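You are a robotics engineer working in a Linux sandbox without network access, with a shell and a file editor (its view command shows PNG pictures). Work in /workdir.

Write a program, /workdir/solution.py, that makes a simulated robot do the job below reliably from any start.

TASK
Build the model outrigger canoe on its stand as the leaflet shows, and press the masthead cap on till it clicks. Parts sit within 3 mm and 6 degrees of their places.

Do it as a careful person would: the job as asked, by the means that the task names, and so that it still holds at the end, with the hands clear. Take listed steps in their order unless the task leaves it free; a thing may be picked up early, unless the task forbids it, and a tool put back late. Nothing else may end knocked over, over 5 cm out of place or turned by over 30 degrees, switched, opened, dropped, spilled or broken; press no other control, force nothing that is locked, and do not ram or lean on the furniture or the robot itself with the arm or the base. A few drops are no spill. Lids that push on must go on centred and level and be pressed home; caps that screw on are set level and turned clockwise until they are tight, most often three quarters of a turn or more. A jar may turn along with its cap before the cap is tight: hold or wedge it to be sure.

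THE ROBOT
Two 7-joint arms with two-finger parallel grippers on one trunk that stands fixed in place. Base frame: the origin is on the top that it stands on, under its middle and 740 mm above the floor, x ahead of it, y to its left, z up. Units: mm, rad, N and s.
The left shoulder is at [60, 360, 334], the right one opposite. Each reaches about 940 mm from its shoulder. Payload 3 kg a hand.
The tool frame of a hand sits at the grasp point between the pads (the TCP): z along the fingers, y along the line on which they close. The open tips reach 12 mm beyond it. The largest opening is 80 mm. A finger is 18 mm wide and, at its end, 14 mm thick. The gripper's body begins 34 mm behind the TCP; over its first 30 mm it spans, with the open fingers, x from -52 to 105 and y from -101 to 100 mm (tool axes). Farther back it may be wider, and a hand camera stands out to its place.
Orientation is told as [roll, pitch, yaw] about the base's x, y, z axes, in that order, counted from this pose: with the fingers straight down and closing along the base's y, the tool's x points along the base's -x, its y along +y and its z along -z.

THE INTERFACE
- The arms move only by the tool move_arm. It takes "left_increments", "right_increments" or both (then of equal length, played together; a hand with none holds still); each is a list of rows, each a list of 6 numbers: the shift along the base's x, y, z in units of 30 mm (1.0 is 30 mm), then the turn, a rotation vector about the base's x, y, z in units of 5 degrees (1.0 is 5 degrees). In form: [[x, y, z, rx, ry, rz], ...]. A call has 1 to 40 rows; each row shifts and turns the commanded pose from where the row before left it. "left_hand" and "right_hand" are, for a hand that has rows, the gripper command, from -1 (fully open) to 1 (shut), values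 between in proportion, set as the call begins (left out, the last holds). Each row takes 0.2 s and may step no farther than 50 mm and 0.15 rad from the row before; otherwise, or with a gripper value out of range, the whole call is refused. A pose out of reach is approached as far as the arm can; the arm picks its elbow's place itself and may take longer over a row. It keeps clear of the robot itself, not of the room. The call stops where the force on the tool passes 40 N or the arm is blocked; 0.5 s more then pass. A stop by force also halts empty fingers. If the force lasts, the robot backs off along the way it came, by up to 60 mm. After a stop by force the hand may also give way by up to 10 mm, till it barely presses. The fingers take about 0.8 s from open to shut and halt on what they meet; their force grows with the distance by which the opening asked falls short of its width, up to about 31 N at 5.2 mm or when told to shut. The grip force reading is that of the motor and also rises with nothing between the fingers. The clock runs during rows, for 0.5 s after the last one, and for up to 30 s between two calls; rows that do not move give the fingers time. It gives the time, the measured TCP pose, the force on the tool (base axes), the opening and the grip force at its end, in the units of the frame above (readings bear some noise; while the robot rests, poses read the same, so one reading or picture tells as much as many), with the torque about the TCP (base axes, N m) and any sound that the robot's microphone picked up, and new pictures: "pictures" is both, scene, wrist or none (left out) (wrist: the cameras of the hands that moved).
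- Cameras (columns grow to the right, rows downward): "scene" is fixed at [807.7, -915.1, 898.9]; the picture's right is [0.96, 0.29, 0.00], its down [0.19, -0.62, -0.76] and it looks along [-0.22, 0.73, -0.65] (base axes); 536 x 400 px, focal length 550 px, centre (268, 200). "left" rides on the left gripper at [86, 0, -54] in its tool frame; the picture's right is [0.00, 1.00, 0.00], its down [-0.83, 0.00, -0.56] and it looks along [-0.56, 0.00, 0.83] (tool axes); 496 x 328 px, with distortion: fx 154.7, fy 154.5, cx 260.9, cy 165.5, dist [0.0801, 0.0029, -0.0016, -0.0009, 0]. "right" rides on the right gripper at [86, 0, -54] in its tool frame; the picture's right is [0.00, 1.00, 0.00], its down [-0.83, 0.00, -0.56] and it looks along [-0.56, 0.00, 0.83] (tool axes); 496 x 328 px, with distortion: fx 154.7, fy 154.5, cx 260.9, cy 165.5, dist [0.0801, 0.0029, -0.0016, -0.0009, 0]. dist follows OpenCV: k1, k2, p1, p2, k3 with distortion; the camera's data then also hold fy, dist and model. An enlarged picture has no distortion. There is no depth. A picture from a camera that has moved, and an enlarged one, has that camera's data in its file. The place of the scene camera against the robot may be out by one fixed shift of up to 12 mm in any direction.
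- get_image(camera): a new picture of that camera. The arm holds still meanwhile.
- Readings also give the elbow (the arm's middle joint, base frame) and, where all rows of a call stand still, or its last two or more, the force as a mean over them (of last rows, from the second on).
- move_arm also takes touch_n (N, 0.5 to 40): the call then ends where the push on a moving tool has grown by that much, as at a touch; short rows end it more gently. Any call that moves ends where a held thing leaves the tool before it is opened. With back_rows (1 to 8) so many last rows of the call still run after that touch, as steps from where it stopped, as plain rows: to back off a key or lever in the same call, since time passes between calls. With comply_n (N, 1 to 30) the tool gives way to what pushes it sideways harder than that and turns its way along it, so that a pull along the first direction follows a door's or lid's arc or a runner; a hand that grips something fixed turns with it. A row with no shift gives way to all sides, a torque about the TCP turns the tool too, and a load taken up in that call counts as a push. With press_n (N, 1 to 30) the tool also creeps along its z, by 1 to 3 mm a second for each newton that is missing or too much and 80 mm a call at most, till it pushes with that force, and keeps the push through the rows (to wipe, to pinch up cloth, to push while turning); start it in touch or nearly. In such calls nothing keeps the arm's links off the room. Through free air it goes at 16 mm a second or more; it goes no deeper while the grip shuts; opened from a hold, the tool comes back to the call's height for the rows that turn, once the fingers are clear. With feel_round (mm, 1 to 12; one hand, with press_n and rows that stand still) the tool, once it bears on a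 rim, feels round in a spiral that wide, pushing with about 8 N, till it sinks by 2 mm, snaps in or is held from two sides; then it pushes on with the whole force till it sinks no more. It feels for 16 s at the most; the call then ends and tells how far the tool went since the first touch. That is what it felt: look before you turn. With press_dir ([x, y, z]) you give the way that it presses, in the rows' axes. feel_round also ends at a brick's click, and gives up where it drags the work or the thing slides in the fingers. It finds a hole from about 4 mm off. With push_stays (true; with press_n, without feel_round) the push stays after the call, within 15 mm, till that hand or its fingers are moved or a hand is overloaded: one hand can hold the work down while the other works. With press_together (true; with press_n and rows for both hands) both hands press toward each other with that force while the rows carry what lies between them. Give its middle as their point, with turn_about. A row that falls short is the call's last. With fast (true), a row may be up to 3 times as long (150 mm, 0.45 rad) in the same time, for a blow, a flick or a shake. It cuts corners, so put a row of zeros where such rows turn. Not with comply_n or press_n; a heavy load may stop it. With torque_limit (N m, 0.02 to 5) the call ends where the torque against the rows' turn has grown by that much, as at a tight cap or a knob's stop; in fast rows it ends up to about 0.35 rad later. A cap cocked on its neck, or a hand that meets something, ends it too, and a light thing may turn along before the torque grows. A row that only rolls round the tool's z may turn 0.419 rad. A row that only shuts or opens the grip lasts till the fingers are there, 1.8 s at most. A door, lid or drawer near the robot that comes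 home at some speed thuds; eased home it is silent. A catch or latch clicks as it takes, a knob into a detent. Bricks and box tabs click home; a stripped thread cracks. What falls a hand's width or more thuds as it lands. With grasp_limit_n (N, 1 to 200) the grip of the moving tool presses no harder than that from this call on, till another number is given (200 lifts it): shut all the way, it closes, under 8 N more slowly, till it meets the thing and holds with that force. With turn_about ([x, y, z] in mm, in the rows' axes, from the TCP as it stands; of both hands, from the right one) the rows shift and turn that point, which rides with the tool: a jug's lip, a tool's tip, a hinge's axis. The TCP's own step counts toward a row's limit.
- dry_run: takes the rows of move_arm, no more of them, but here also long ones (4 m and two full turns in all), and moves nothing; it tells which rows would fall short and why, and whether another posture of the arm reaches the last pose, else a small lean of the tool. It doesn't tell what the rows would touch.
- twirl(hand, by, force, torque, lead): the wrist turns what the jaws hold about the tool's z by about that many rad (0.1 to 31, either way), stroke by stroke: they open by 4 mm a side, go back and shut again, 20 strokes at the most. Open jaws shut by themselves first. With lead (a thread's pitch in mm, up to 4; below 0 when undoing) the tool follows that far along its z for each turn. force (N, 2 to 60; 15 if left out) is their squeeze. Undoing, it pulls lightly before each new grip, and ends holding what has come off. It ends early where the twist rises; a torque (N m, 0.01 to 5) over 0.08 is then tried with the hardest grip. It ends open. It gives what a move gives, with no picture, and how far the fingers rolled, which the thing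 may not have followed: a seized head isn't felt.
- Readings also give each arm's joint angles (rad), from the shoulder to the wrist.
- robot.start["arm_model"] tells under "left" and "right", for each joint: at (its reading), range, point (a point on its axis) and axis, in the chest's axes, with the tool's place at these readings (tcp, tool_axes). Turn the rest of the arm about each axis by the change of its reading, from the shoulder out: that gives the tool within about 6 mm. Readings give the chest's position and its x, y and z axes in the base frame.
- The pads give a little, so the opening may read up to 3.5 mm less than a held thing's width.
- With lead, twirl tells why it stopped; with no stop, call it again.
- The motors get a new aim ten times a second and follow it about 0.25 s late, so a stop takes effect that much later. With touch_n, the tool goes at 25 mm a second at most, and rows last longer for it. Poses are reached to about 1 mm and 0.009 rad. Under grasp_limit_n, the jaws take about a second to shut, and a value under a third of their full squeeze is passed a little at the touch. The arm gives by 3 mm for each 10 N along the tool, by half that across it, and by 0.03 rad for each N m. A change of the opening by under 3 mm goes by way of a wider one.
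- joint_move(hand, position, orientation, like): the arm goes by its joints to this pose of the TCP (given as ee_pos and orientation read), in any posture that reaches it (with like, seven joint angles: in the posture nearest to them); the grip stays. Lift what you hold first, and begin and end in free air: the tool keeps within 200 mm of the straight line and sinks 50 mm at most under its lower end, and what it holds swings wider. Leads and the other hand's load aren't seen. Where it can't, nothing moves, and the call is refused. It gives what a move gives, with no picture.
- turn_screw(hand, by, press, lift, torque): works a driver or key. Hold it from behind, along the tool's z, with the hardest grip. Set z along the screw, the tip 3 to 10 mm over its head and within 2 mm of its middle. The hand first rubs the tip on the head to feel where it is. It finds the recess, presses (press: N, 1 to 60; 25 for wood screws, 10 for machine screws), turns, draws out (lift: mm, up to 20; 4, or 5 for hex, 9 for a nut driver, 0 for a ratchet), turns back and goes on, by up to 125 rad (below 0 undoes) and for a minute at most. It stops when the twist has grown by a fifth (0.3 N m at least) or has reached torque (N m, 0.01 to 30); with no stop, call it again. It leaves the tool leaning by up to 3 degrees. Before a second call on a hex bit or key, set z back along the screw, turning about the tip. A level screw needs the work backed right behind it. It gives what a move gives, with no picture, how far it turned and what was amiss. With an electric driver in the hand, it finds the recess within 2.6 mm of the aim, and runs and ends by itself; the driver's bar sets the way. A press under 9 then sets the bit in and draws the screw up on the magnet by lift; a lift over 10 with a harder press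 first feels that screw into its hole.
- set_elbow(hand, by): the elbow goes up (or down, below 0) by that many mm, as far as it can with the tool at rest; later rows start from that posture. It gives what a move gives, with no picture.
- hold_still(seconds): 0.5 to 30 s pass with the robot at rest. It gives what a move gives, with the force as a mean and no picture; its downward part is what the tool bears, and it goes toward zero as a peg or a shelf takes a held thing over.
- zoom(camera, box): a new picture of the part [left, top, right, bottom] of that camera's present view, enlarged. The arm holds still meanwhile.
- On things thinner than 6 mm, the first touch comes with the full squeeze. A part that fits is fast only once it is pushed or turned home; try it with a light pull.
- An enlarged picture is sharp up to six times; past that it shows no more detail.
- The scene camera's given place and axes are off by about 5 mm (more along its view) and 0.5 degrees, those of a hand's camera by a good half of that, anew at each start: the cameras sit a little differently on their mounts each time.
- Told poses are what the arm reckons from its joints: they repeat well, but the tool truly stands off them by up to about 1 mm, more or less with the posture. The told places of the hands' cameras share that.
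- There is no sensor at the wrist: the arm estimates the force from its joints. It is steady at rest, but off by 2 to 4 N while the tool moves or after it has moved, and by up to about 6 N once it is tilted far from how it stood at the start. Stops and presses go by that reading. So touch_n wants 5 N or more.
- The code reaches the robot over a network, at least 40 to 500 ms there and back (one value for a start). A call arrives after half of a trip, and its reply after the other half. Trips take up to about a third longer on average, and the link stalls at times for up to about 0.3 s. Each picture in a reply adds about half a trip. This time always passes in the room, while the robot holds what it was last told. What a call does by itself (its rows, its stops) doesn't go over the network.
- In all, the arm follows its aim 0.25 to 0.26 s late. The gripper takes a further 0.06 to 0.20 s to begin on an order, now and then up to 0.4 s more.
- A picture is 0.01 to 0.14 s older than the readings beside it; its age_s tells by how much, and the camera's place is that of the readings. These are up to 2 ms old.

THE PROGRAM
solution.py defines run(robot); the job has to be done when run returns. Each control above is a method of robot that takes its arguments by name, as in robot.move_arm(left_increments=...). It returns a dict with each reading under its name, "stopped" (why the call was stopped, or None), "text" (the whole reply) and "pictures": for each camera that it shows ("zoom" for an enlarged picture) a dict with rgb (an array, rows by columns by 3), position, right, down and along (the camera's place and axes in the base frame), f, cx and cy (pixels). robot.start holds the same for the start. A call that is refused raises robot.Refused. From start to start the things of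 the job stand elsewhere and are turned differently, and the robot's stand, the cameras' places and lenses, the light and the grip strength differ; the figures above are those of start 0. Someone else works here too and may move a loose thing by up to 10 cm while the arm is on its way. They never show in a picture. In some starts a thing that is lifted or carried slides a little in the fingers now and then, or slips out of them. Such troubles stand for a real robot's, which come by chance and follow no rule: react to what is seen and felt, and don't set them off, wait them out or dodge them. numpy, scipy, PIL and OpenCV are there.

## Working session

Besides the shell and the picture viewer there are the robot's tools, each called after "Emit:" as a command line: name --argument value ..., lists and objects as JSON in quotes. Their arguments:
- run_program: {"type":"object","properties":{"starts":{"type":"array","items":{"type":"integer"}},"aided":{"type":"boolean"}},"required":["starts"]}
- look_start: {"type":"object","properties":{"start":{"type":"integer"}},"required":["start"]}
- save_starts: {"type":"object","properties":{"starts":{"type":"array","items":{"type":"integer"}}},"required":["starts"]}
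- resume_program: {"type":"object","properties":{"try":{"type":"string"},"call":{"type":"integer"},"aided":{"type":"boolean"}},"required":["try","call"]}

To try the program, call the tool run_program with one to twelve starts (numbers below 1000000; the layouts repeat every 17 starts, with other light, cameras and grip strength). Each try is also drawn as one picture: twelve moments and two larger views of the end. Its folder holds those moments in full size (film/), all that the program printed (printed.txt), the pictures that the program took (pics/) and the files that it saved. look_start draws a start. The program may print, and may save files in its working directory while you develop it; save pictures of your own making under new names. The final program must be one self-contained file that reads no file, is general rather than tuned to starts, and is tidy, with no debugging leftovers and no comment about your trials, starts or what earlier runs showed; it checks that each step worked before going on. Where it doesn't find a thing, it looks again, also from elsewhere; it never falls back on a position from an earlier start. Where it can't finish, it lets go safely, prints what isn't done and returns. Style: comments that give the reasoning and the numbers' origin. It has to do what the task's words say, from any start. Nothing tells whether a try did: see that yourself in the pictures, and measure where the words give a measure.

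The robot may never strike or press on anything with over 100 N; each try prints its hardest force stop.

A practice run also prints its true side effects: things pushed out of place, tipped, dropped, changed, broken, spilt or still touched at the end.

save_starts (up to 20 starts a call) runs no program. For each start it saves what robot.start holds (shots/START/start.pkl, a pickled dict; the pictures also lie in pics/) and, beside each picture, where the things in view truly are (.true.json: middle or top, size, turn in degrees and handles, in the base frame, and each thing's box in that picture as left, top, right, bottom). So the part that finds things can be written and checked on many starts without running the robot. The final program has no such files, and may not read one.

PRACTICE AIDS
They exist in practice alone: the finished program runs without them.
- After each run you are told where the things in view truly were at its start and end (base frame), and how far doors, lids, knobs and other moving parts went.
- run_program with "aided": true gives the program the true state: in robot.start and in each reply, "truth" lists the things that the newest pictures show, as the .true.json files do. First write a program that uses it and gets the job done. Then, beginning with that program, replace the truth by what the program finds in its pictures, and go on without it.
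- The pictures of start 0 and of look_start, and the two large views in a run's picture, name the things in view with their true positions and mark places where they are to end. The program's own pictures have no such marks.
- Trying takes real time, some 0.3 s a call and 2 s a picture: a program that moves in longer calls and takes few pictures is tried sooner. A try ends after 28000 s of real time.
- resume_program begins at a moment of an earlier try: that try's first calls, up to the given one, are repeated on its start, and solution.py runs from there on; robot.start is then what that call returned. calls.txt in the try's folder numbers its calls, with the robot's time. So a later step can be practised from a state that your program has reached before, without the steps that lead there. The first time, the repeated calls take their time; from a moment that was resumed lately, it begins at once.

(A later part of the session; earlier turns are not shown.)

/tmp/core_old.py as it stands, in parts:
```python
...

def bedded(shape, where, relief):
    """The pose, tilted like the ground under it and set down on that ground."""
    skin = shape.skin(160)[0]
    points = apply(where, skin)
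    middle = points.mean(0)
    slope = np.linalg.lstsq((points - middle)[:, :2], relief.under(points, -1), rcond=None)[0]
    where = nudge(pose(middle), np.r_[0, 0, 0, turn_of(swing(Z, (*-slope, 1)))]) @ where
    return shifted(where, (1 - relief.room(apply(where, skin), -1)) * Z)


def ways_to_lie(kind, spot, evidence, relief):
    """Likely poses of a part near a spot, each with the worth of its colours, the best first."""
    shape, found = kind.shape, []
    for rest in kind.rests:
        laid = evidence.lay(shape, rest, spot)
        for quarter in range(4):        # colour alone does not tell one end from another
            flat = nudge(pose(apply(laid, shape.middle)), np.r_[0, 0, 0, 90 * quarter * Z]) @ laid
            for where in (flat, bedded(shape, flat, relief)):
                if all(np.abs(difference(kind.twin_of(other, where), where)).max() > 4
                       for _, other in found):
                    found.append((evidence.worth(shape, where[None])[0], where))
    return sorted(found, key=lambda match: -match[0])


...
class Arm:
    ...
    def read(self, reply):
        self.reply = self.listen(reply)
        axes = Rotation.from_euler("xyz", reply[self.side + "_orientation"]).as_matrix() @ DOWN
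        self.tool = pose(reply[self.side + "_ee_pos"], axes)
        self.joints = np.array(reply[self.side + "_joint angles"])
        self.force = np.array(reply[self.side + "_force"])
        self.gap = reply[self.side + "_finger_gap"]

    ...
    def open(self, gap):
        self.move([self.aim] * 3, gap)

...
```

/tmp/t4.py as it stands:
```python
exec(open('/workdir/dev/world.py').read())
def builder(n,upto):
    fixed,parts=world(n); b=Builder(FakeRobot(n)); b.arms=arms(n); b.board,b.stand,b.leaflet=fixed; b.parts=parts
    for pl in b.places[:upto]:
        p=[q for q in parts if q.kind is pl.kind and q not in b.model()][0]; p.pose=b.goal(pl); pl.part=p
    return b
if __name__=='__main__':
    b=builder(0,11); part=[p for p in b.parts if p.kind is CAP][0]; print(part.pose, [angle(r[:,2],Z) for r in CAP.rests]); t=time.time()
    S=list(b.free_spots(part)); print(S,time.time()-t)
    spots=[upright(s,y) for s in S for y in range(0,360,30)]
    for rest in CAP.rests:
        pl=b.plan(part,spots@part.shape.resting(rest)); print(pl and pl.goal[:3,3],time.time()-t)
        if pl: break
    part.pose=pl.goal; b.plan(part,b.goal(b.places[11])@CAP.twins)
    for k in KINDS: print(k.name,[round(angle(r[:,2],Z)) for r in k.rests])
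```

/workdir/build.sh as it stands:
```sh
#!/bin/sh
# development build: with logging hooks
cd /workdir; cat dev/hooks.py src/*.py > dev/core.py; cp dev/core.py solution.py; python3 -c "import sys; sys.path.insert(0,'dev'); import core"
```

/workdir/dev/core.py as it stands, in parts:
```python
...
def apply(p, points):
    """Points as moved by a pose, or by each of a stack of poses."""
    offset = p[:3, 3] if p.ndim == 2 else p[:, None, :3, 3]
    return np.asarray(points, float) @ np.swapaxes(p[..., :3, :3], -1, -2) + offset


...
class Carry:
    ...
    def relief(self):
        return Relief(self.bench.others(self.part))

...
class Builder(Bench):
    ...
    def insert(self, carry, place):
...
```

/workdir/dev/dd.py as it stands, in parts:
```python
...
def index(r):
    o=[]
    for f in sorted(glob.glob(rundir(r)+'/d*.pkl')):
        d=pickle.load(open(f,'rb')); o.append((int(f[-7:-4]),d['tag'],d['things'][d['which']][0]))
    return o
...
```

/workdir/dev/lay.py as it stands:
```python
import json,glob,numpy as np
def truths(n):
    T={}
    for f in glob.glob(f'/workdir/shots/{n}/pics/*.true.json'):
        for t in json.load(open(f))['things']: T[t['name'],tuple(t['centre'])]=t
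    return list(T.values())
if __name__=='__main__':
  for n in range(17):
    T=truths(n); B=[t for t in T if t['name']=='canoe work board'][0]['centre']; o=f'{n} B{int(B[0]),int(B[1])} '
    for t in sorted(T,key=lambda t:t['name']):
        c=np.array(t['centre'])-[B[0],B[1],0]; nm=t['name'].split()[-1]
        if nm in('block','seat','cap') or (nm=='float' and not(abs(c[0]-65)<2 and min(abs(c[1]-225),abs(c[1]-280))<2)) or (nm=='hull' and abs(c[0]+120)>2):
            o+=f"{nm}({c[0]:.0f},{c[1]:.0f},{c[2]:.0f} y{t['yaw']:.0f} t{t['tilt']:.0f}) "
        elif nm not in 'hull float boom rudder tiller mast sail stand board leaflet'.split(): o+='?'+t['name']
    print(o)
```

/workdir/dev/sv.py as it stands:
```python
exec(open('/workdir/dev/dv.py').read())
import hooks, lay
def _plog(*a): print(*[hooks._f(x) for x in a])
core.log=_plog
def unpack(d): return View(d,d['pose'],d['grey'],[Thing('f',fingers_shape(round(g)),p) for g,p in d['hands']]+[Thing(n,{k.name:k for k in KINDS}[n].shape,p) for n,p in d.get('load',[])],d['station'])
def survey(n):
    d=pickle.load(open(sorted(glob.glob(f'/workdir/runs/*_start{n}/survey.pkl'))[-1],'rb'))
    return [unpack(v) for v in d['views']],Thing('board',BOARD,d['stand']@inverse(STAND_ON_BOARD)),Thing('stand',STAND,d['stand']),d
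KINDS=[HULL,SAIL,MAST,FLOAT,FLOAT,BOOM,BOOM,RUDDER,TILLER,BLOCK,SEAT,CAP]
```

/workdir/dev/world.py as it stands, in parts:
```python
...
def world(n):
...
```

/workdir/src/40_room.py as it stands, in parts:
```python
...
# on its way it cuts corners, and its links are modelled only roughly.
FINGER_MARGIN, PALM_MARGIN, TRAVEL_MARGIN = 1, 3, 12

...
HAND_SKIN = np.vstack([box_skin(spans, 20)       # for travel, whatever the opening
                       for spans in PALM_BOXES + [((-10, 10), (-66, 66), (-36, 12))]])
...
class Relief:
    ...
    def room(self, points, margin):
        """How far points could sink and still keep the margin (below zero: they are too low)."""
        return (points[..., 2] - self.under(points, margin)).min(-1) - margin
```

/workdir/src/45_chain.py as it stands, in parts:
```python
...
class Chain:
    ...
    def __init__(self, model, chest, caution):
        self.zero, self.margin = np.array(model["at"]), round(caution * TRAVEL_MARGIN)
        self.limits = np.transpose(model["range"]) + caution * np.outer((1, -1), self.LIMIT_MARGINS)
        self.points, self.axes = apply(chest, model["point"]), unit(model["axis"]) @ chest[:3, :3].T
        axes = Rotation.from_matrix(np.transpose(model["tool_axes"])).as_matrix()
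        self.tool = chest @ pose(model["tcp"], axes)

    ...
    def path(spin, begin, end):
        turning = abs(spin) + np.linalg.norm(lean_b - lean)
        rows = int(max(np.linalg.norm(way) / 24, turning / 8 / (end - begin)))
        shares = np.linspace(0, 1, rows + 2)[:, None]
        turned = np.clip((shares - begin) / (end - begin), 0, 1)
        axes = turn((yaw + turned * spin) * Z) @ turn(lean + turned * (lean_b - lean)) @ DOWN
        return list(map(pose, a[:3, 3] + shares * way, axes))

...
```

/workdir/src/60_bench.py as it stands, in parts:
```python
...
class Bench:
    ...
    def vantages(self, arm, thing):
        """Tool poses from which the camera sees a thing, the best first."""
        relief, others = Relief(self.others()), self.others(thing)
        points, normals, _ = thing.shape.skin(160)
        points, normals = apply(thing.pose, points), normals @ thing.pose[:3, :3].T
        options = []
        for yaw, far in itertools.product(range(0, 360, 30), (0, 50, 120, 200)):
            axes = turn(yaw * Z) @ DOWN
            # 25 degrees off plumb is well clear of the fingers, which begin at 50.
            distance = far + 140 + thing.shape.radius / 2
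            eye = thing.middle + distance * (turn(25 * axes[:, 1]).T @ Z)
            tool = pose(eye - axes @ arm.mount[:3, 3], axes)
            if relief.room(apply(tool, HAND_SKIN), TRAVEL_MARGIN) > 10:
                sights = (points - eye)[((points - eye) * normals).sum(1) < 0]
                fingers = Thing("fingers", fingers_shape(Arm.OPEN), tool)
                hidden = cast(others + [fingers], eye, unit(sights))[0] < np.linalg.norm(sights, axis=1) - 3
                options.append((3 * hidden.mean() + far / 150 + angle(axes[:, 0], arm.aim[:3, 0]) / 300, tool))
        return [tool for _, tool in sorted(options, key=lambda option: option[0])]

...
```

View /workdir/runs/018_start24/film/10_1399s.png

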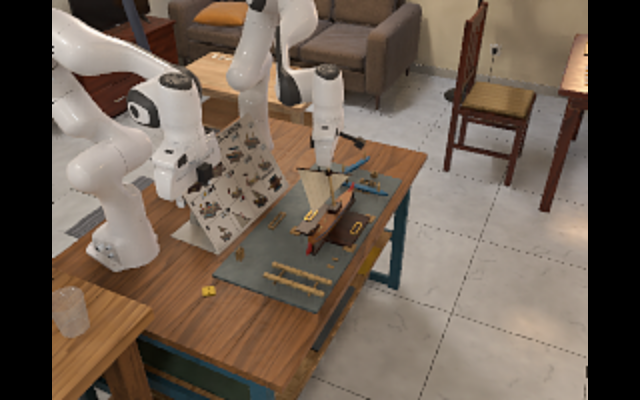

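```bash
cd /workdir && python3 - <<'E'
import sys; sys.path.insert(0,'dev'); from ed import *
sub('40_room.py',"FINGER_MARGIN, PALM_MARGIN, TRAVEL_MARGIN = 1, 3, 12","FINGER_MARGIN, PALM_MARGIN, TRAVEL_MARGIN, LINK_MARGIN = 1, 3, 12, 32")
sub('45_chain.py',"round(caution * TRAVEL_MARGIN)","round(caution * LINK_MARGIN)")
sub('60_bench.py',"if relief.room(apply(tool, HAND_SKIN), TRAVEL_MARGIN) > 10:","if relief.room(apply(tool, HAND_SKIN), 2 * TRAVEL_MARGIN) > 0:")
import lay
for n in range(17):
    T=lay.truths(n); B=[t for t in T if t['name']=='canoe work board'][0]['centre']; L=[t for t in T if 'leaflet' in t['name']]
    print(n,(L[0]['centre'][0]-B[0],L[0]['centre'][1]-B[1],L[0]['yaw']) if L else None,end='; ')
E
./build.sh; (timeout 570 python3 /tmp/t5.py 0 1 2 3 4 5 6 7 8 > /tmp/o1 2>&1 &  timeout 570 python3 /tmp/t5.py 9 10 11 12 13 14 15 16 > /tmp/o2 2>&1; wait); cat /tmp/o1 /tmp/o2
```

```text
0 (-292.0, 30.0, 88.0); 1 (-307.0, 41.0, 88.0); 2 (-285.0, -33.0, 91.0); 3 None; 4 (-305.0, 0.0, 90.0); 5 (-305.0, 22.0, 85.0); 6 (-306.0, 5.0, 93.0); 7 (-293.0, -55.0, 87.0); 8 None; 9 (-293.0, 4.0, 93.0); 10 (-305.0, -32.0, 96.0); 11 None; 12 (-306.0, 9.0, 88.0); 13 None; 14 (-300.0, 45.0, 89.0); 15 (-289.0, -6.0, 91.0); 16 (-306.0, 50.0, 93.0); 0 iller 2.2; cap aside 0.8 lean 27 2.4
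Traceback (most recent call last):
  File "/tmp/t5.py", line 4, in <module>
    b=builder(n,0); out=[]
  File "<string>", line 3, in builder
  File "<string>", line 20, in world
NameError: name 'bedded' is not defined
Traceback (most recent call last):
  File "/tmp/t5.py", line 4, in <module>
    b=builder(n,0); out=[]
  File "<string>", line 3, in builder
  File "<string>", line 20, in world
NameError: name 'bedded' is not defined
```

```bash
cd /workdir && grep -q "def bedded" dev/world.py || python3 - <<'E'
s=open('/tmp/core_old.py').read(); i=s.index('def bedded('); j=s.index('def ways_to_lie')
open('/workdir/dev/world.py','a').write('\n'+s[i:j])
E
(timeout 570 python3 /tmp/t5.py 1 2 3 4 5 6 7 8 > /tmp/o1 2>&1 &  timeout 570 python3 /tmp/t5.py 9 10 11 12 13 14 15 16 > /tmp/o2 2>&1; wait); cat /tmp/o1 /tmp/o2
```

```text
1 float 2.1; iller 2.1
2 float aside 4.0 lean 30 2.2; iller 2.1
3 iller 2.2; cap 2.3
4 hull 2.2; iller 2.1
5 float 2.1; iller 2.1
6 float 2.1; seat STUCK; iller 2.1
7 iller 2.2; cap STUCK
8 seat STUCK; iller 2.2
9 float 2.1; iller 2.1
10 iller 2.1
11 iller 2.2; cap 0.2
12 seat 3.6; iller 2.2
13 iller 2.2; cap 2.7
14 iller 2.1
15 iller 2.2
16 iller 2.2
```

```bash
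cd /workdir && ls && wc -l src/*.py && cat build.sh && cat dev/hooks.py
```

```text
build.sh
dev
pics
runs
shots
solution.py
src
start0
tab.py
   234 src/10_geometry.py
   140 src/20_kit.py
   144 src/22_parts.py
    40 src/25_colour.py
   293 src/30_vision.py
   165 src/35_search.py
    74 src/40_room.py
   137 src/45_chain.py
   157 src/50_arm.py
   126 src/55_plan.py
   263 src/60_bench.py
   155 src/65_carry.py
   368 src/70_build.py
  2296 total
#!/bin/sh
# development build: with logging hooks
cd /workdir; cat dev/hooks.py src/*.py > dev/core.py; cp dev/core.py solution.py; python3 -c "import sys; sys.path.insert(0,'dev'); import core"
# development only: logging
import pickle, time, numpy as np
np.set_printoptions(suppress=True, precision=2, linewidth=200)
_LOG=[None]
def _f(a):
    if isinstance(a,(float,np.floating)): return f'{a:.2f}'
    if isinstance(a,(list,tuple)): return '['+' '.join(_f(x) for x in a)+']'
    if isinstance(a,np.ndarray) and a.ndim==1: return '('+' '.join(f'{x:.1f}' if abs(x)>=10 else f'{x:.2f}' for x in a)+')'
    return str(a)
def log(*a):
    if _LOG[0] is None: _LOG[0]=open('log.txt','w')
    print(*[_f(x) for x in a],file=_LOG[0],flush=True)
def pack(v): return dict(rgb=v.rgb.astype('u1'),pose=v.pose,f=v.f,cx=v.centre[0]+.5,cy=v.centre[1]+.5,grey=v.grey,hands=[(2*(h.shape.solids[3].points[:,1].min()+.8),h.pose) for h in v.hands[:1]],load=[(h.name,h.pose) for h in v.hands[1:]],station=id(v.station))
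_N=[0]
def dump(tag,thing,views,bench):
    _N[0]+=1; T=bench.others(); log('   #',_N[0],tag)
    pickle.dump(dict(tag=tag,which=T.index(thing) if thing in T else -1,things=[(t.name,t.pose) for t in T],views=[pack(v) for v in views]),open(f'd{_N[0]:03d}.pkl','wb'))
def log_reply(reply):
    if reply.get('heard') or reply.get('stopped'): log('   !',reply.get('clock'),(reply.get('stopped') or '')[:110],reply.get('heard'))
def usage():
    import resource
    r=resource.getrusage(resource.RUSAGE_SELF); return f'cpu {r.ru_utime+r.ru_stime:.0f} rss {r.ru_maxrss//1024}'
```

```bash
cd /workdir && cat src/60_bench.py
```

```text
# ----------------------------------------------------------------------------------------------
# The bench: both arms, and where everything is.
# ----------------------------------------------------------------------------------------------

FLAT = np.array([1, 1, 0.01, 0.01, 0.01, 0.25])     # spread of a big thing that lies flat, per mm

# Scores. Fits to the thing itself reach 0.75 to 0.98, fits to other edges about 0.2 to 0.5.
GLIMPSED, SEEN, CERTAIN = 0.5, 0.65, 0.88


class Bench:
    def __init__(self, robot):
        self.sounds = []
        self.arms = [Arm(robot, side, self.sounds) for side in ("left", "right")]
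        self.board, self.stand = Thing("board", BOARD), Thing("stand", STAND)
        self.leaflet = Thing("leaflet", LEAFLET)
        # Big parts come first: once they are known, their paints no longer mislead.
        self.parts = [Part(kind) for kind in (SAIL, HULL, FLOAT, FLOAT, MAST, BOOM, BOOM, RUDDER,
                                              BLOCK, TILLER, SEAT, CAP)]

    def others(self, *left_out):
        return [thing for thing in (self.board, self.stand, self.leaflet, *self.parts)
                if thing.pose is not None and thing not in left_out]

    def by_nearness(self, point):
        return sorted(self.arms, key=lambda arm: np.linalg.norm(arm.chain.points[0] - point)
                      - 60 * (not arm.is_parked))

    # Moving about. Only one arm is out at a time, so the two never meet.

    def go(self, arm, target, gap=Arm.OPEN):
        way = route(arm.chain, arm.joints, arm.aim, target, Relief(self.others()), HAND_SKIN)
        if way is None:
            return False
        for other in self.arms:
            if other is not arm:
                self.park(other)
        up, across, _ = way
        if np.linalg.norm(up[-1] - arm.aim) > 1:
            arm.travel(up)
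        arm.travel(across, line(across[-1], target, 20), gap=gap)
        return True

    def park(self, arm):
        if not arm.is_parked:
            if not self.go(arm, arm.parking):
                arm.rise(arm.parking[2, 3])
            arm.straighten()

    # The first look round.

    def survey(self):
        for arm in self.arms:
            arm.rise(arm.parking[2, 3])
            arm.travel(line(arm.aim, arm.parking), gap=Arm.OPEN)
            arm.straighten()
        wide = [arm.look() for arm in self.arms]
        self.board.pose = find_board(wide)
        self.stand.pose = self.board.pose @ STAND_ON_BOARD
        bare = [[(x, y, BOARD_TOP) for x in range(-150, 151, 10)]
                for y in range(-340, 341, 10) if abs(y) > 110]
        for arm, view in zip(self.arms, wide):
            colours, inside = from_above(view, view.rgb, apply(self.board.pose, bare))
            arm.grey = view.grey = np.median(colours[inside], 0)
        Fit([self.board, self.stand], wide, [], 8 * FLAT)
        views, fronts = [], []
        for arm in self.arms:
            views += self.calibrate(arm)
            arm.rise(340)       # it ends facing the leaflet, which is 265 mm high
            fronts.append(arm.look())
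            self.park(arm)
        views += self.overview()
        Fit([self.board], views[:8], [self.stand], 0.5 * FLAT, search=False)
        for kind in dict.fromkeys(part.kind for part in self.parts):
            for part, home in zip([p for p in self.parts if p.kind is kind], kind.homes):
                evidence = Evidence(views, self.others(part))
                part.is_measured = choose(part, [self.board.pose @ home], evidence, 1.5) > SEEN
                if not part.is_measured:
                    part.pose = None
        self.find_leaflet(fronts + [arm.look() for arm in self.arms])
        self.guess_missing(views)

    def overview(self):
        for arm in self.arms:
            self.park(arm)
        return [view for arm in self.arms for view in self.tiles(arm)]

    def take_stock(self, parts):
        """Looks whether some parts still lie where they did, since others may have moved them."""
        views = self.overview()
        for part in filter(lambda part: part.pose is not None, parts):
            # A worth of zero means hidden; well below that, other colours show in its place.
            worth = Evidence(views, self.others(part)).worth(part.shape, part.pose[None])[0]
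            log("stock", part.name, worth)
            if worth < -0.05:
                part.pose, part.is_measured = None, False
        self.guess_missing(views)

    def tiles(self, arm):
        """Four pictures of the arm's half of the board and of the table round it."""
        return [arm.look(self.board.pose[:3, 3] + box(x, np.multiply(y, arm.outward), 0))
                for x in ((-330, -50), (-80, 200)) for y in ((-20, 290), (250, 560))]

    def find_leaflet(self, views):
        """It stands just behind the board, on the robot's side, and faces it."""
        found = []
        for x, y in itertools.product((-190, -220), range(-90, 91, 30)):
            self.leaflet.pose = self.board.pose @ pose((x, y, 0))
            for mm in (12, 4):
                fit = Fit([self.leaflet], views, self.others(), mm * FLAT)
            found.append((fit.score, self.leaflet.pose))
        score, self.leaflet.pose = max(found, key=lambda match: match[0])
        log("leaflet", self.leaflet.middle, turn_of(self.leaflet.pose[:3, :3]), sorted(f[0] for f in found))
        dump("leaflet", self.leaflet, views, self)

    def calibrate(self, arm):
        """Finds how the camera truly sits on its hand, from four views of the stand.

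        The stand lies level at a known height, which gives the camera's height and tilt; turning
        the hand gives its offset, and shifting the hand gives its turn."""
        views, tools, fits = [], [], []
        for yaw in (30, -30, -90, -150):
            axes = turn(yaw * arm.outward * Z) @ DOWN
            # 235 mm keeps the fingertips over the sail, wherever that may be.
            tool = pose(self.stand.pose[:3, 3] * (1, 1, 0) + 30 * axes[:, 0] + 235 * Z, axes)
            if not views:
                arm.travel(line(arm.aim, shifted(tool, 100 * Z)))
            arm.travel(line(arm.aim, tool))
            views.append(arm.look(around(self.stand.corners, 15)))
            tools.append(arm.tool)
            both = [self.stand, self.board]
            Fit(both, views[-1:], [], (6, 6, 4, 0.4, 0.4, 1.5), self.stand.pose)
            fit = Fit(both[:1], views[-1:], both, (3, 3, 3, 1, 1, 1), self.stand.pose, search=False)
            if fit.score > 0.5:
                fits.append((arm.tool, inverse(views[-1].pose) @ self.stand.pose,
                             fit.covariance + np.diag([Fit.ARM_ERROR] * 3 + [0.06] * 3) ** 2))
        if len(fits) < 3:
            raise Trouble(f"the {arm.side} camera does not make out the stand")
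        level = upright((*self.stand.pose[:2, 3], STAND_ON_BOARD[2, 3]),
                        turn_of(self.stand.pose[:3, :3])[2])

        def unpack(x):
            return arm.mount @ pose(x[:3], turn(x[3:6])), level @ upright((*x[6:8], 0), x[8])

        def misses(x):
            mount, stand = unpack(x)
            return np.concatenate([x[:6] / (3, 3, 6, 0.4, 0.4, 0.4)] + [
                np.linalg.solve(np.linalg.cholesky(covariance), difference(tool @ mount @ seen, stand))
                for tool, seen, covariance in fits])

        x = least_squares(misses, np.zeros(9), loss="soft_l1").x
        arm.mount, self.stand.pose = unpack(x)
        log("mount", x, self.stand.pose[:3, 3], len(fits))
        self.board.pose = self.stand.pose @ inverse(STAND_ON_BOARD)
        for view, tool in zip(views, tools):
            view.pose = tool @ arm.mount
        return views

    # Looking for one part.

    def leads(self, part, views):
        """Poses near which the views suggest the part, the likeliest first."""
        evidence, relief = Evidence(views, self.others(part)), Relief(self.others(part))
        spots = evidence.spots(part.kind, relief, self.board.pose[:2, 3] - (80, 0), (300, 620), 4)
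        matches = [ways_to_lie(part.kind, spot, evidence, relief)[0] for spot in spots]
        log("leads", part.name, [(worth, apply(where, part.shape.middle)) for worth, where in matches])
        return [where for worth, where in sorted(matches, key=lambda m: -m[0]) if worth > 0.05]

    def guess_missing(self, views):
        """A first idea of where the loose parts are, so that the arms keep clear of them."""
        for part in self.parts:
            if part.pose is None:
                part.pose = next(iter(self.leads(part, views)), None)

    def vantages(self, arm, thing):
        """Tool poses from which the camera sees a thing, the best first."""
        relief, others = Relief(self.others()), self.others(thing)
        points, normals, _ = thing.shape.skin(160)
        points, normals = apply(thing.pose, points), normals @ thing.pose[:3, :3].T
        options = []
        for yaw, far in itertools.product(range(0, 360, 30), (0, 50, 120, 200)):
            axes = turn(yaw * Z) @ DOWN
            # 25 degrees off plumb is well clear of the fingers, which begin at 50.
            distance = far + 140 + thing.shape.radius / 2
            eye = thing.middle + distance * (turn(25 * axes[:, 1]).T @ Z)
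            tool = pose(eye - axes @ arm.mount[:3, 3], axes)
            if relief.room(apply(tool, HAND_SKIN), 2 * TRAVEL_MARGIN) > 0:
                sights = (points - eye)[((points - eye) * normals).sum(1) < 0]
                fingers = Thing("fingers", fingers_shape(Arm.OPEN), tool)
                hidden = cast(others + [fingers], eye, unit(sights))[0] < np.linalg.norm(sights, axis=1) - 3
                options.append((3 * hidden.mean() + far / 150 + angle(axes[:, 0], arm.aim[:3, 0]) / 300, tool))
        return [tool for _, tool in sorted(options, key=lambda option: option[0])]

    def go_round(self, thing):
        """Takes a camera to two sides of a thing, at least 75 degrees apart; gives the arm at each."""
        arm, first = self.by_nearness(thing.middle)[0], None
        for _ in range(2):
            for tool in self.vantages(arm, thing):
                if (first is None or angle(tool[:3, 0], first) > 75) and self.go(arm, tool):
                    first = tool[:3, 0]
                    yield arm
                    break

    def make_out(self, part):
        """Fits a part to its close views: as it was last seen, else lying flat, else leaning on things."""
        evidence, relief = Evidence(part.views, self.others(part)), Relief(self.others(part))
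        spot = next(evidence.spots(part.kind, relief, part.middle[:2], (25, 25), 1))
        score = choose(part, [part.pose], evidence, 2)
        for may_lean in (False, True):
            if score < CERTAIN:
                matches = ways_to_lie(part.kind, spot, evidence, may_lean)[:10]
                guesses = [where for worth, where in matches if worth > max(0.0, matches[0][0] - 0.2)]
                choose(part, [part.pose] + guesses, evidence, 3)
                score = choose(part, [part.pose], evidence, 1.5)
        return score

    def inspect(self, part):
        """Looks closely at where a part is thought to be. Tells whether it is there."""
        before = part.pose
        for _ in range(2):
            aimed_at = part.middle
            part.views = [arm.look(around(part.corners, 22)) for arm in self.go_round(part)]
            score = self.make_out(part) if part.views else 0
            log("inspect", part.name, score, part.middle, part.pose[:3, 2], turn_of(part.pose[:3, :3]))
            dump("inspect", part, part.views, self)
            # If it lies well off the aim, the pictures may have cut some of it off.
            if not GLIMPSED < score < CERTAIN or np.linalg.norm(part.middle - aimed_at) < 15:
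                break
        part.is_measured = score >= SEEN
        if not part.is_measured:
            part.pose = before
        return part.is_measured

    def sweeps(self, last_seen):
        """Sets of pictures in which to look for a part: from here, from afar, then from all round."""
        for arm in self.arms:
            if not arm.is_parked and last_seen is not None:
                arm.rise(240)
                yield [arm.look(around(last_seen, 150) * (1, 1, 0))]
        yield self.overview()
        for arm in self.arms:
            for x, y, yaw in ((60, 100, -150), (60, 400, -150), (-60, 200, 70)):
                place = self.board.pose[:3, 3] + (x, y * arm.outward, 330)
                if self.go(arm, pose(place, turn(yaw * arm.outward * Z) @ DOWN)):
                    yield self.tiles(arm)

    def locate(self, part):
        """Makes sure where a part is now, searching farther and farther if it has moved."""
        last_seen = None if part.pose is None else part.middle
        if last_seen is not None and self.inspect(part):
            return
        tried = []
        for views in self.sweeps(last_seen):
            for lead in self.leads(part, views)[:3]:
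                part.pose, part.is_measured = lead, False
                if sum(np.linalg.norm(part.middle - other) < 12 for other in tried) < 2:
                    tried.append(part.middle)
                    if self.inspect(part):
                        return
        part.pose = None
        raise Trouble(f"the {part.name} is nowhere to be seen")
```

```bash
cd /workdir && cat src/70_build.py
```

```text
# ----------------------------------------------------------------------------------------------
# Building.
# ----------------------------------------------------------------------------------------------

LIMIT_MM, LIMIT_DEGREES = 2.5, 4.5      # the task's 3 mm and 6 degrees, less the error in measuring


class Place:
    """Where a part belongs: on the parts in some other places, or on the stand.

    Its play lets it rock and twist there, and its weight makes it sag (all in degrees)."""

    def __init__(self, kind, bearers, position, yaw=0, rock=0.05, twist=0.5, sag=(0, 0, 0)):
        self.kind, self.bearers, self.on_bearer = kind, bearers, upright(position, yaw)
        self.play, self.sag = (0.5, 0.5, 0.25, rock, rock, twist), pose(rotation=turn(sag))
        self.on_stand = bearers[0].on_stand @ self.on_bearer if bearers else self.on_bearer
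        self.part, self.tries = None, 0


def leaflet_places():
    """The places in the leaflet's order. Its first step is the stand, which is set up already."""
    hull = Place(HULL, [], (0, 0, 0))
    floats = [Place(FLOAT, [], (0, y, 0), rock=0.3) for y in (-80, 80)]
    booms = [Place(BOOM, [hull, *floats], (x, 0, DECK), 90) for x in (60, -60)]
    seat = Place(SEAT, [hull], (-99, 0, DECK), twist=1.5)
    block = Place(BLOCK, [hull], (8, 0, DECK), twist=1)
    rudder = Place(RUDDER, [hull], (-153, 0, DECK), rock=1.5, twist=2.5, sag=(0, -2, 0))
    tiller = Place(TILLER, [rudder], (0, 0, 20), rock=1, twist=2.5, sag=(0, 3, 0))
    mast = Place(MAST, [block], (0, 0, 0), rock=1.5, sag=(-1, -1.3, 0))
    sail = Place(SAIL, [mast], (0, 0, 135), rock=1.5, twist=2.5, sag=SAIL_SAG)
    cap = Place(CAP, [mast], (0, 0, 162 - CAP.depth), rock=1)
    return [hull, *floats, *booms, seat, block, rudder, tiller, mast, sail, cap]


class Builder(Bench):
    TRIES = 8       # for each place

    def __init__(self, robot):
        super().__init__(robot)
        self.places = leaflet_places()
        self.carry = None

    # Knowing the model.

    def model(self):
        return [place.part for place in self.places if place.part]

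    def loose(self):
        return [part for part in self.parts if part not in self.model()]

    def to_come(self, raised=0):
        """The finished model as it will stand, or so many mm higher."""
        return [Thing("", place.kind.shape, shifted(self.stand.pose @ place.on_stand, raised * Z))
                for place in self.places]

    def stack(self, place):
        """The part in a place, and all that it bears."""
        return [place.part] + [part for rider in self.places if rider.part and rider.bearers[:1] == [place]
                               for part in self.stack(rider)]

    def goal(self, place):
        """The pose of a seated part, from where its bearers are seen to be."""
        if not place.bearers:
            return self.stand.pose @ place.on_bearer
        first, *floats = [bearer.part for bearer in place.bearers]
        base = first.kind.twin_of(first.pose, self.stand.pose)
        goal = base @ place.on_bearer
        if floats:      # a boom has to meet their pins too: share out the misfit
            pins = [goal[:3, 3]] + [apply(FLOAT.twin_of(part.pose, base), place.on_bearer[:3, 3])
                                    for part in floats]
            goal = pose(np.average(pins, 0, (2, 1, 1)),
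                        swing(goal[:3, 0], pins[2] - pins[1]) @ goal[:3, :3])
        return goal

    def fit_model(self, views, centre):
        """The arms are true to about 1 mm only, so the model is measured anew from each posture."""
        firm = [self.stand] + [part for part in self.model() if part.kind not in (MAST, SAIL, CAP)]
        fit = Fit(firm, views, self.others(), (1.2, 1.2, 0.5, 0.05, 0.05, 0.3), pose(centre))
        log("model", fit.score, fit.count, fit.change)
        if fit.score < GLIMPSED:
            fit.undo()

    def fit_seated(self, place, views):
        """Measures a part within the play that it has in its place."""
        fit = Fit(self.stack(place), views, self.others(), place.play, place.part.pose)
        log("seated", place.part.name, fit.score, fit.count, fit.change)
        if fit.score < GLIMPSED:
            fit.undo()

    def fit_bearers(self, place, views):
        self.fit_model(views, self.goal(place)[:3, 3])
        for bearer in place.bearers:
            self.fit_seated(bearer, views)

    def has_clicked(self):
        """The cap snaps as it takes, and pops if it comes loose again."""
        return [sound for sound in self.sounds if sound in ("snap", "click", "pop")][-1:] not in ([], ["pop"])

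    def sits_well(self, part, place):
        mm, degrees = part.offset_from(self.goal(place) @ place.sag)
        log("sits", part.name, mm, degrees, difference(part.kind.twin_of(self.goal(place), part.pose), part.pose))
        return mm < LIMIT_MM and degrees < LIMIT_DEGREES and (part.kind is not CAP or self.has_clicked())

    def accept(self, part, place):
        """Counts a part that has just been located as built in, if it sits well in the place."""
        if part.offset_from(self.goal(place))[0] > 40:
            return False
        self.fit_bearers(place, part.views)
        if not self.sits_well(part, place):
            return False
        place.part, part.pose = part, part.kind.twin_of(self.goal(place) @ place.sag, part.pose)
        self.fit_seated(place, part.views)
        return True

    def review(self):
        """Looks the model over from two sides, and gives the places whose parts look amiss."""
        views = [arm.look(around(part.corners, 30)) for arm in self.go_round(self.stand)
                 for part in self.model() if part.kind in (HULL, BLOCK, RUDDER, SAIL, CAP)]
        self.fit_model(views, self.stand.middle)
        amiss = []
        for place in filter(lambda place: place.part, self.places):
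            self.fit_seated(place, views)
            part, before = place.part, place.part.pose
            score = choose(part, [before], Evidence(views, self.others(part)), 1)
            log("review", part.name, score)
            if score < GLIMPSED or not self.sits_well(part, place):
                amiss.append(place)
            part.pose = before
        dump("review", self.stand, views, self)
        return amiss

    # Putting a part in.

    def plan(self, part, goals, obstacles=None):
        for arm in self.by_nearness(part.middle):
            plan = Plan(arm, part, goals, obstacles or self.others(part))
            if plan.found:
                return plan
        return None

    def take(self, part, plan):
        self.carry = Carry(self, part, plan)
        self.carry.grip()
        return self.carry

    def look_at_place(self, carry, place):
        """The part in the hand hides its own place, so the hand steps aside, to either side."""
        arm, hover, views = carry.arm, carry.arm.aim, []
        keys = apply(self.goal(place), place.kind.keys + place.kind.depth * Z)
        region = around(keys, {HULL: 110, FLOAT: 50}.get(place.kind, 32))
        relief, skin = carry.relief(), laden_skin(carry.part.shape, carry.held)
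        stops, rise = [], 0
        for side in (28, -28):
            aside = shifted(hover, side * unit(hover[:3, 1] * (1, 1, 0)))
            need = -relief.room(apply(np.array(line(hover, aside, 7)), skin), 4).min()
            if need < 20:
                stops, rise = stops + [aside], max(rise, need)
        for stop in [shifted(aside, rise * Z) for aside in stops] + [hover]:
            path = line(arm.aim, shifted(hover, rise * Z), 14) + line(shifted(hover, rise * Z), stop, 14)
            if carry.check(arm.move(path)):
                raise Trouble(f"the {carry.part.name} met something over its place")
            arm.settle()
            carry.check()
            views.append(arm.look(region, carry.part))
        held, carry.part.pose = carry.part.pose, None       # each view knows where it was then
        self.fit_bearers(place, views)
        dump("mate", place.bearers[0].part if place.bearers else self.stand, views, self)
        carry.part.pose = held

    def press_home(self, carry, goal, may_feel):
        """Lowers the part into its seat from where it is. Tells whether it got there."""
        arm, part = carry.arm, carry.part
        seat, way = carry.tool_for(goal), goal[:3, 2]

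        def height():
            return (arm.tool - seat)[:3, 3] @ way

        # Aiming 3 mm too deep presses it home with about 7 N.
        carry.move_to(shifted(arm.aim, -(height() + 3) * way), 1.5, touch_n=TOUCH)
        log("down", (arm.tool - seat)[:3, 3], arm.force)
        if may_feel and height() > 2:
            carry.check(arm.move([arm.aim] * 3, press_n=TOUCH, press_dir=(-way).tolist(), feel_round=4))
            log("felt", (arm.tool - seat)[:3, 3], arm.force)
        if part.kind is CAP:
            # Each further mm adds about 2 N. Pressing on hard after the click would spring the cap.
            for _ in range(10):
                if not self.has_clicked() and abs(height()) < 4:
                    carry.move_to(shifted(arm.aim, -way), 1)
                    log("cap", (arm.tool - seat)[:3, 3], arm.force)
            return self.has_clicked()
        carry.look_at_part()
        keys = part.kind.keys
        proud = (apply(part.kind.twin_of(part.pose, goal), keys) - apply(goal, keys)) @ way
        log("proud", proud, part.offset_from(goal))
        return proud.max() < 2

    def insert(self, carry, place):
        depth = place.kind.depth
        carry.bring_over(self.goal(place), depth + HOVER)
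        for attempt in range(4):
            self.look_at_place(carry, place)
            carry.look_at_part()
            goal = self.goal(place)
            seat, way = carry.tool_for(goal), goal[:3, 2]
            carry.check(carry.arm.ease_to(shifted(seat, (depth + 2) * way), 9 * way, touch_n=TOUCH))
            if self.press_home(carry, goal, attempt > 0):
                return
            carry.move_to(shifted(carry.arm.tool, (seat - carry.arm.tool)[:3, 3] @ way * way
                                  + (depth + HOVER) * way), 4)
        raise Trouble(f"the {carry.part.name} does not go into its place")

    def put_in(self, part, places):
        twins = part.kind.twins
        plan = self.plan(part, np.concatenate([self.goal(place) @ twins for place in places]))
        if not plan:
            self.lay_aside(part)
            raise Trouble(f"no grip on the {part.name} suited its place, so it was laid down anew")
        place = places[plan.goal_index // len(twins)]
        carry = self.take(part, plan)
        carry.lift()
        self.insert(carry, place)
        carry.let_go()
        return place

    def is_started(self, part, place):
        """Whether a part is on its pegs or in its hole, if not yet home or not yet straight."""
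        goal = self.goal(place)
        off = difference(goal, part.kind.twin_of(part.pose, goal))
        return (np.hypot(*off[:2]) < 3 and off[2] < part.kind.depth - 2 and np.hypot(*off[3:5]) < 12
                and (abs(off[5]) < 12 or part.kind is SAIL))

    def set_right(self, part, place):
        """Straightens a part and presses it home. Pulling it off might take its bearers along."""
        goal = self.goal(place)
        goal = shifted(goal, (part.kind.twin_of(part.pose, goal) - goal)[:3, 3] * (1, 1, 0))
        plan = self.plan(part, goal @ part.kind.twins)
        if not plan:
            raise Trouble(f"the hand has no room to set the {part.name} right")
        plan.goal = plan.origin
        carry = self.take(part, plan)
        seat = carry.tool_for(goal)
        carry.move_to(shifted(seat, (carry.arm.tool - seat)[2, 3] * Z), 1.5, touch_n=TOUCH)
        if not self.press_home(carry, goal, True):
            carry.lift()
            self.insert(carry, place)
        carry.let_go()

    def free_spots(self, part):
        """Three places on the bare board with room for the part and, round it, for the hand."""
        heights = Relief(self.others(part) + self.to_come()).heights
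        bare, low = (cv2.distanceTransform(np.uint8(free), cv2.DIST_L2, 3)
                     for free in (np.abs(heights - BOARD_TOP) < 2, heights < 45))
        worth = np.minimum(bare, part.shape.radius + 25) + np.minimum(low, 130) / 5
        for _ in range(3):
            x, y = np.unravel_index(worth.argmax(), worth.shape)
            worth[x - 80:x + 80, y - 80:y + 80] = 0
            yield (*(Relief.CORNER + (x, y)), BOARD_TOP)

    def lay_aside(self, part):
        """Lays a part down in the open, as near to upright as the hand can turn it in one go."""
        spots = [upright(spot, yaw) for spot in self.free_spots(part) for yaw in range(0, 360, 30)]
        for rest in part.kind.rests:
            plan = self.plan(part, spots @ part.shape.resting(rest))
            if plan:
                carry = self.take(part, plan)
                carry.lift()
                carry.bring_over(plan.goal, HOVER + 4)
                carry.set_down(carry.tool_for(plan.goal))
                return
        raise Trouble(f"the hand has no room to grip the {part.name}")

    def fill(self, part, places):
        """Gets a part into one of some places, and sees that it sits well there."""
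        self.locate(part)
        place = min(places, key=lambda place: part.offset_from(self.goal(place)))
        if self.accept(part, place):
            return
        if self.is_started(part, place):
            self.set_right(part, place)
        else:
            place = self.put_in(part, places)
        if part.kind is SAIL:       # let go, it sags on the mast and draws the mast over as far again
            mast = pose(place.bearers[0].part.pose[:3, 3], self.stand.pose[:3, :3]) @ place.sag
            place.bearers[0].part.pose, part.pose = mast, mast @ place.on_bearer @ place.sag
        self.locate(part)
        if not self.accept(part, place):
            raise Trouble(f"the {part.name} does not sit as it should")

    # The whole job.

    def clear_ground(self):
        """Moves the parts that the growing model would put out of reach, while they can be had."""
        for part in self.parts:
            if part.pose is not None and not part.is_measured:      # the holders are out of the way
                turn_at = [place.kind for place in self.places].index(part.kind)
                # The pose is only a guess so far; the 25 mm are to be on the safe side.
                obstacles = [self.board, self.stand] + self.to_come(25)[:turn_at]
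                if not self.plan(part, part.kind.squared(part.pose) @ part.kind.twins, obstacles):
                    log("in the way", part.name)
                    for _ in range(3):
                        with reported():
                            self.locate(part)
                            self.lay_aside(part)
                            break
                        self.free_hands()

    def free_hands(self):
        """Puts back what a hand still holds or, failing that, sets it down right where it is."""
        for way_out in (Carry.put_back, Carry.put_down):
            if self.carry and self.carry.held is not None:
                with reported():
                    way_out(self.carry)

    def reopen(self, places):
        """Marks places as still to be done, unless other parts rest on them."""
        for place in reversed(places):
            if not any(rider.part and place in rider.bearers for rider in self.places):
                place.part = None

    def work_on(self, place):
        places = [p for p in self.places if p.kind is place.kind and not p.part]
        parts = [part for part in self.loose() if part.kind is place.kind]
        # One of two equal parts may lie in the other's way; but what has been lifted is seen through.
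        part = next((p for p in parts if p.was_lifted), parts[place.tries // 2 % len(parts)])
        log("=====", part.name, max(arm.reply["clock"] for arm in self.arms), usage())
        try:
            self.fill(part, places)
        except Trouble as trouble:
            print(trouble)
            log("TROUBLE", trouble)
            place.tries += 1
            self.free_hands()
            if isinstance(trouble, Dropped):
                self.locate(part)
                self.reopen(self.review() if self.model() else [])
            if place.tries % 3 == 2:
                self.take_stock(self.loose())

    def build(self):
        """Gives the places that are not done."""
        for _ in range(3):
            while todo := [place for place in self.places if not place.part]:
                if todo[0].tries >= self.TRIES:
                    return todo
                with reported():
                    self.work_on(todo[0])
            amiss = self.review()
            self.reopen(amiss)
            if all(place.part for place in amiss):
                break
        return amiss


def run(robot):
    builder = Builder(robot)
    undone = builder.places
    with reported():
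        builder.survey()
        builder.clear_ground()
        undone = builder.build()
    for arm in builder.arms:
        with reported():
            builder.park(arm)
    if undone:
        print("Not done, or not seen to be right:", ", ".join(place.kind.name for place in undone))
    else:
        print("The canoe is built and its cap has clicked.")
    log("END", [place.kind.name for place in undone], builder.sounds, usage())
```

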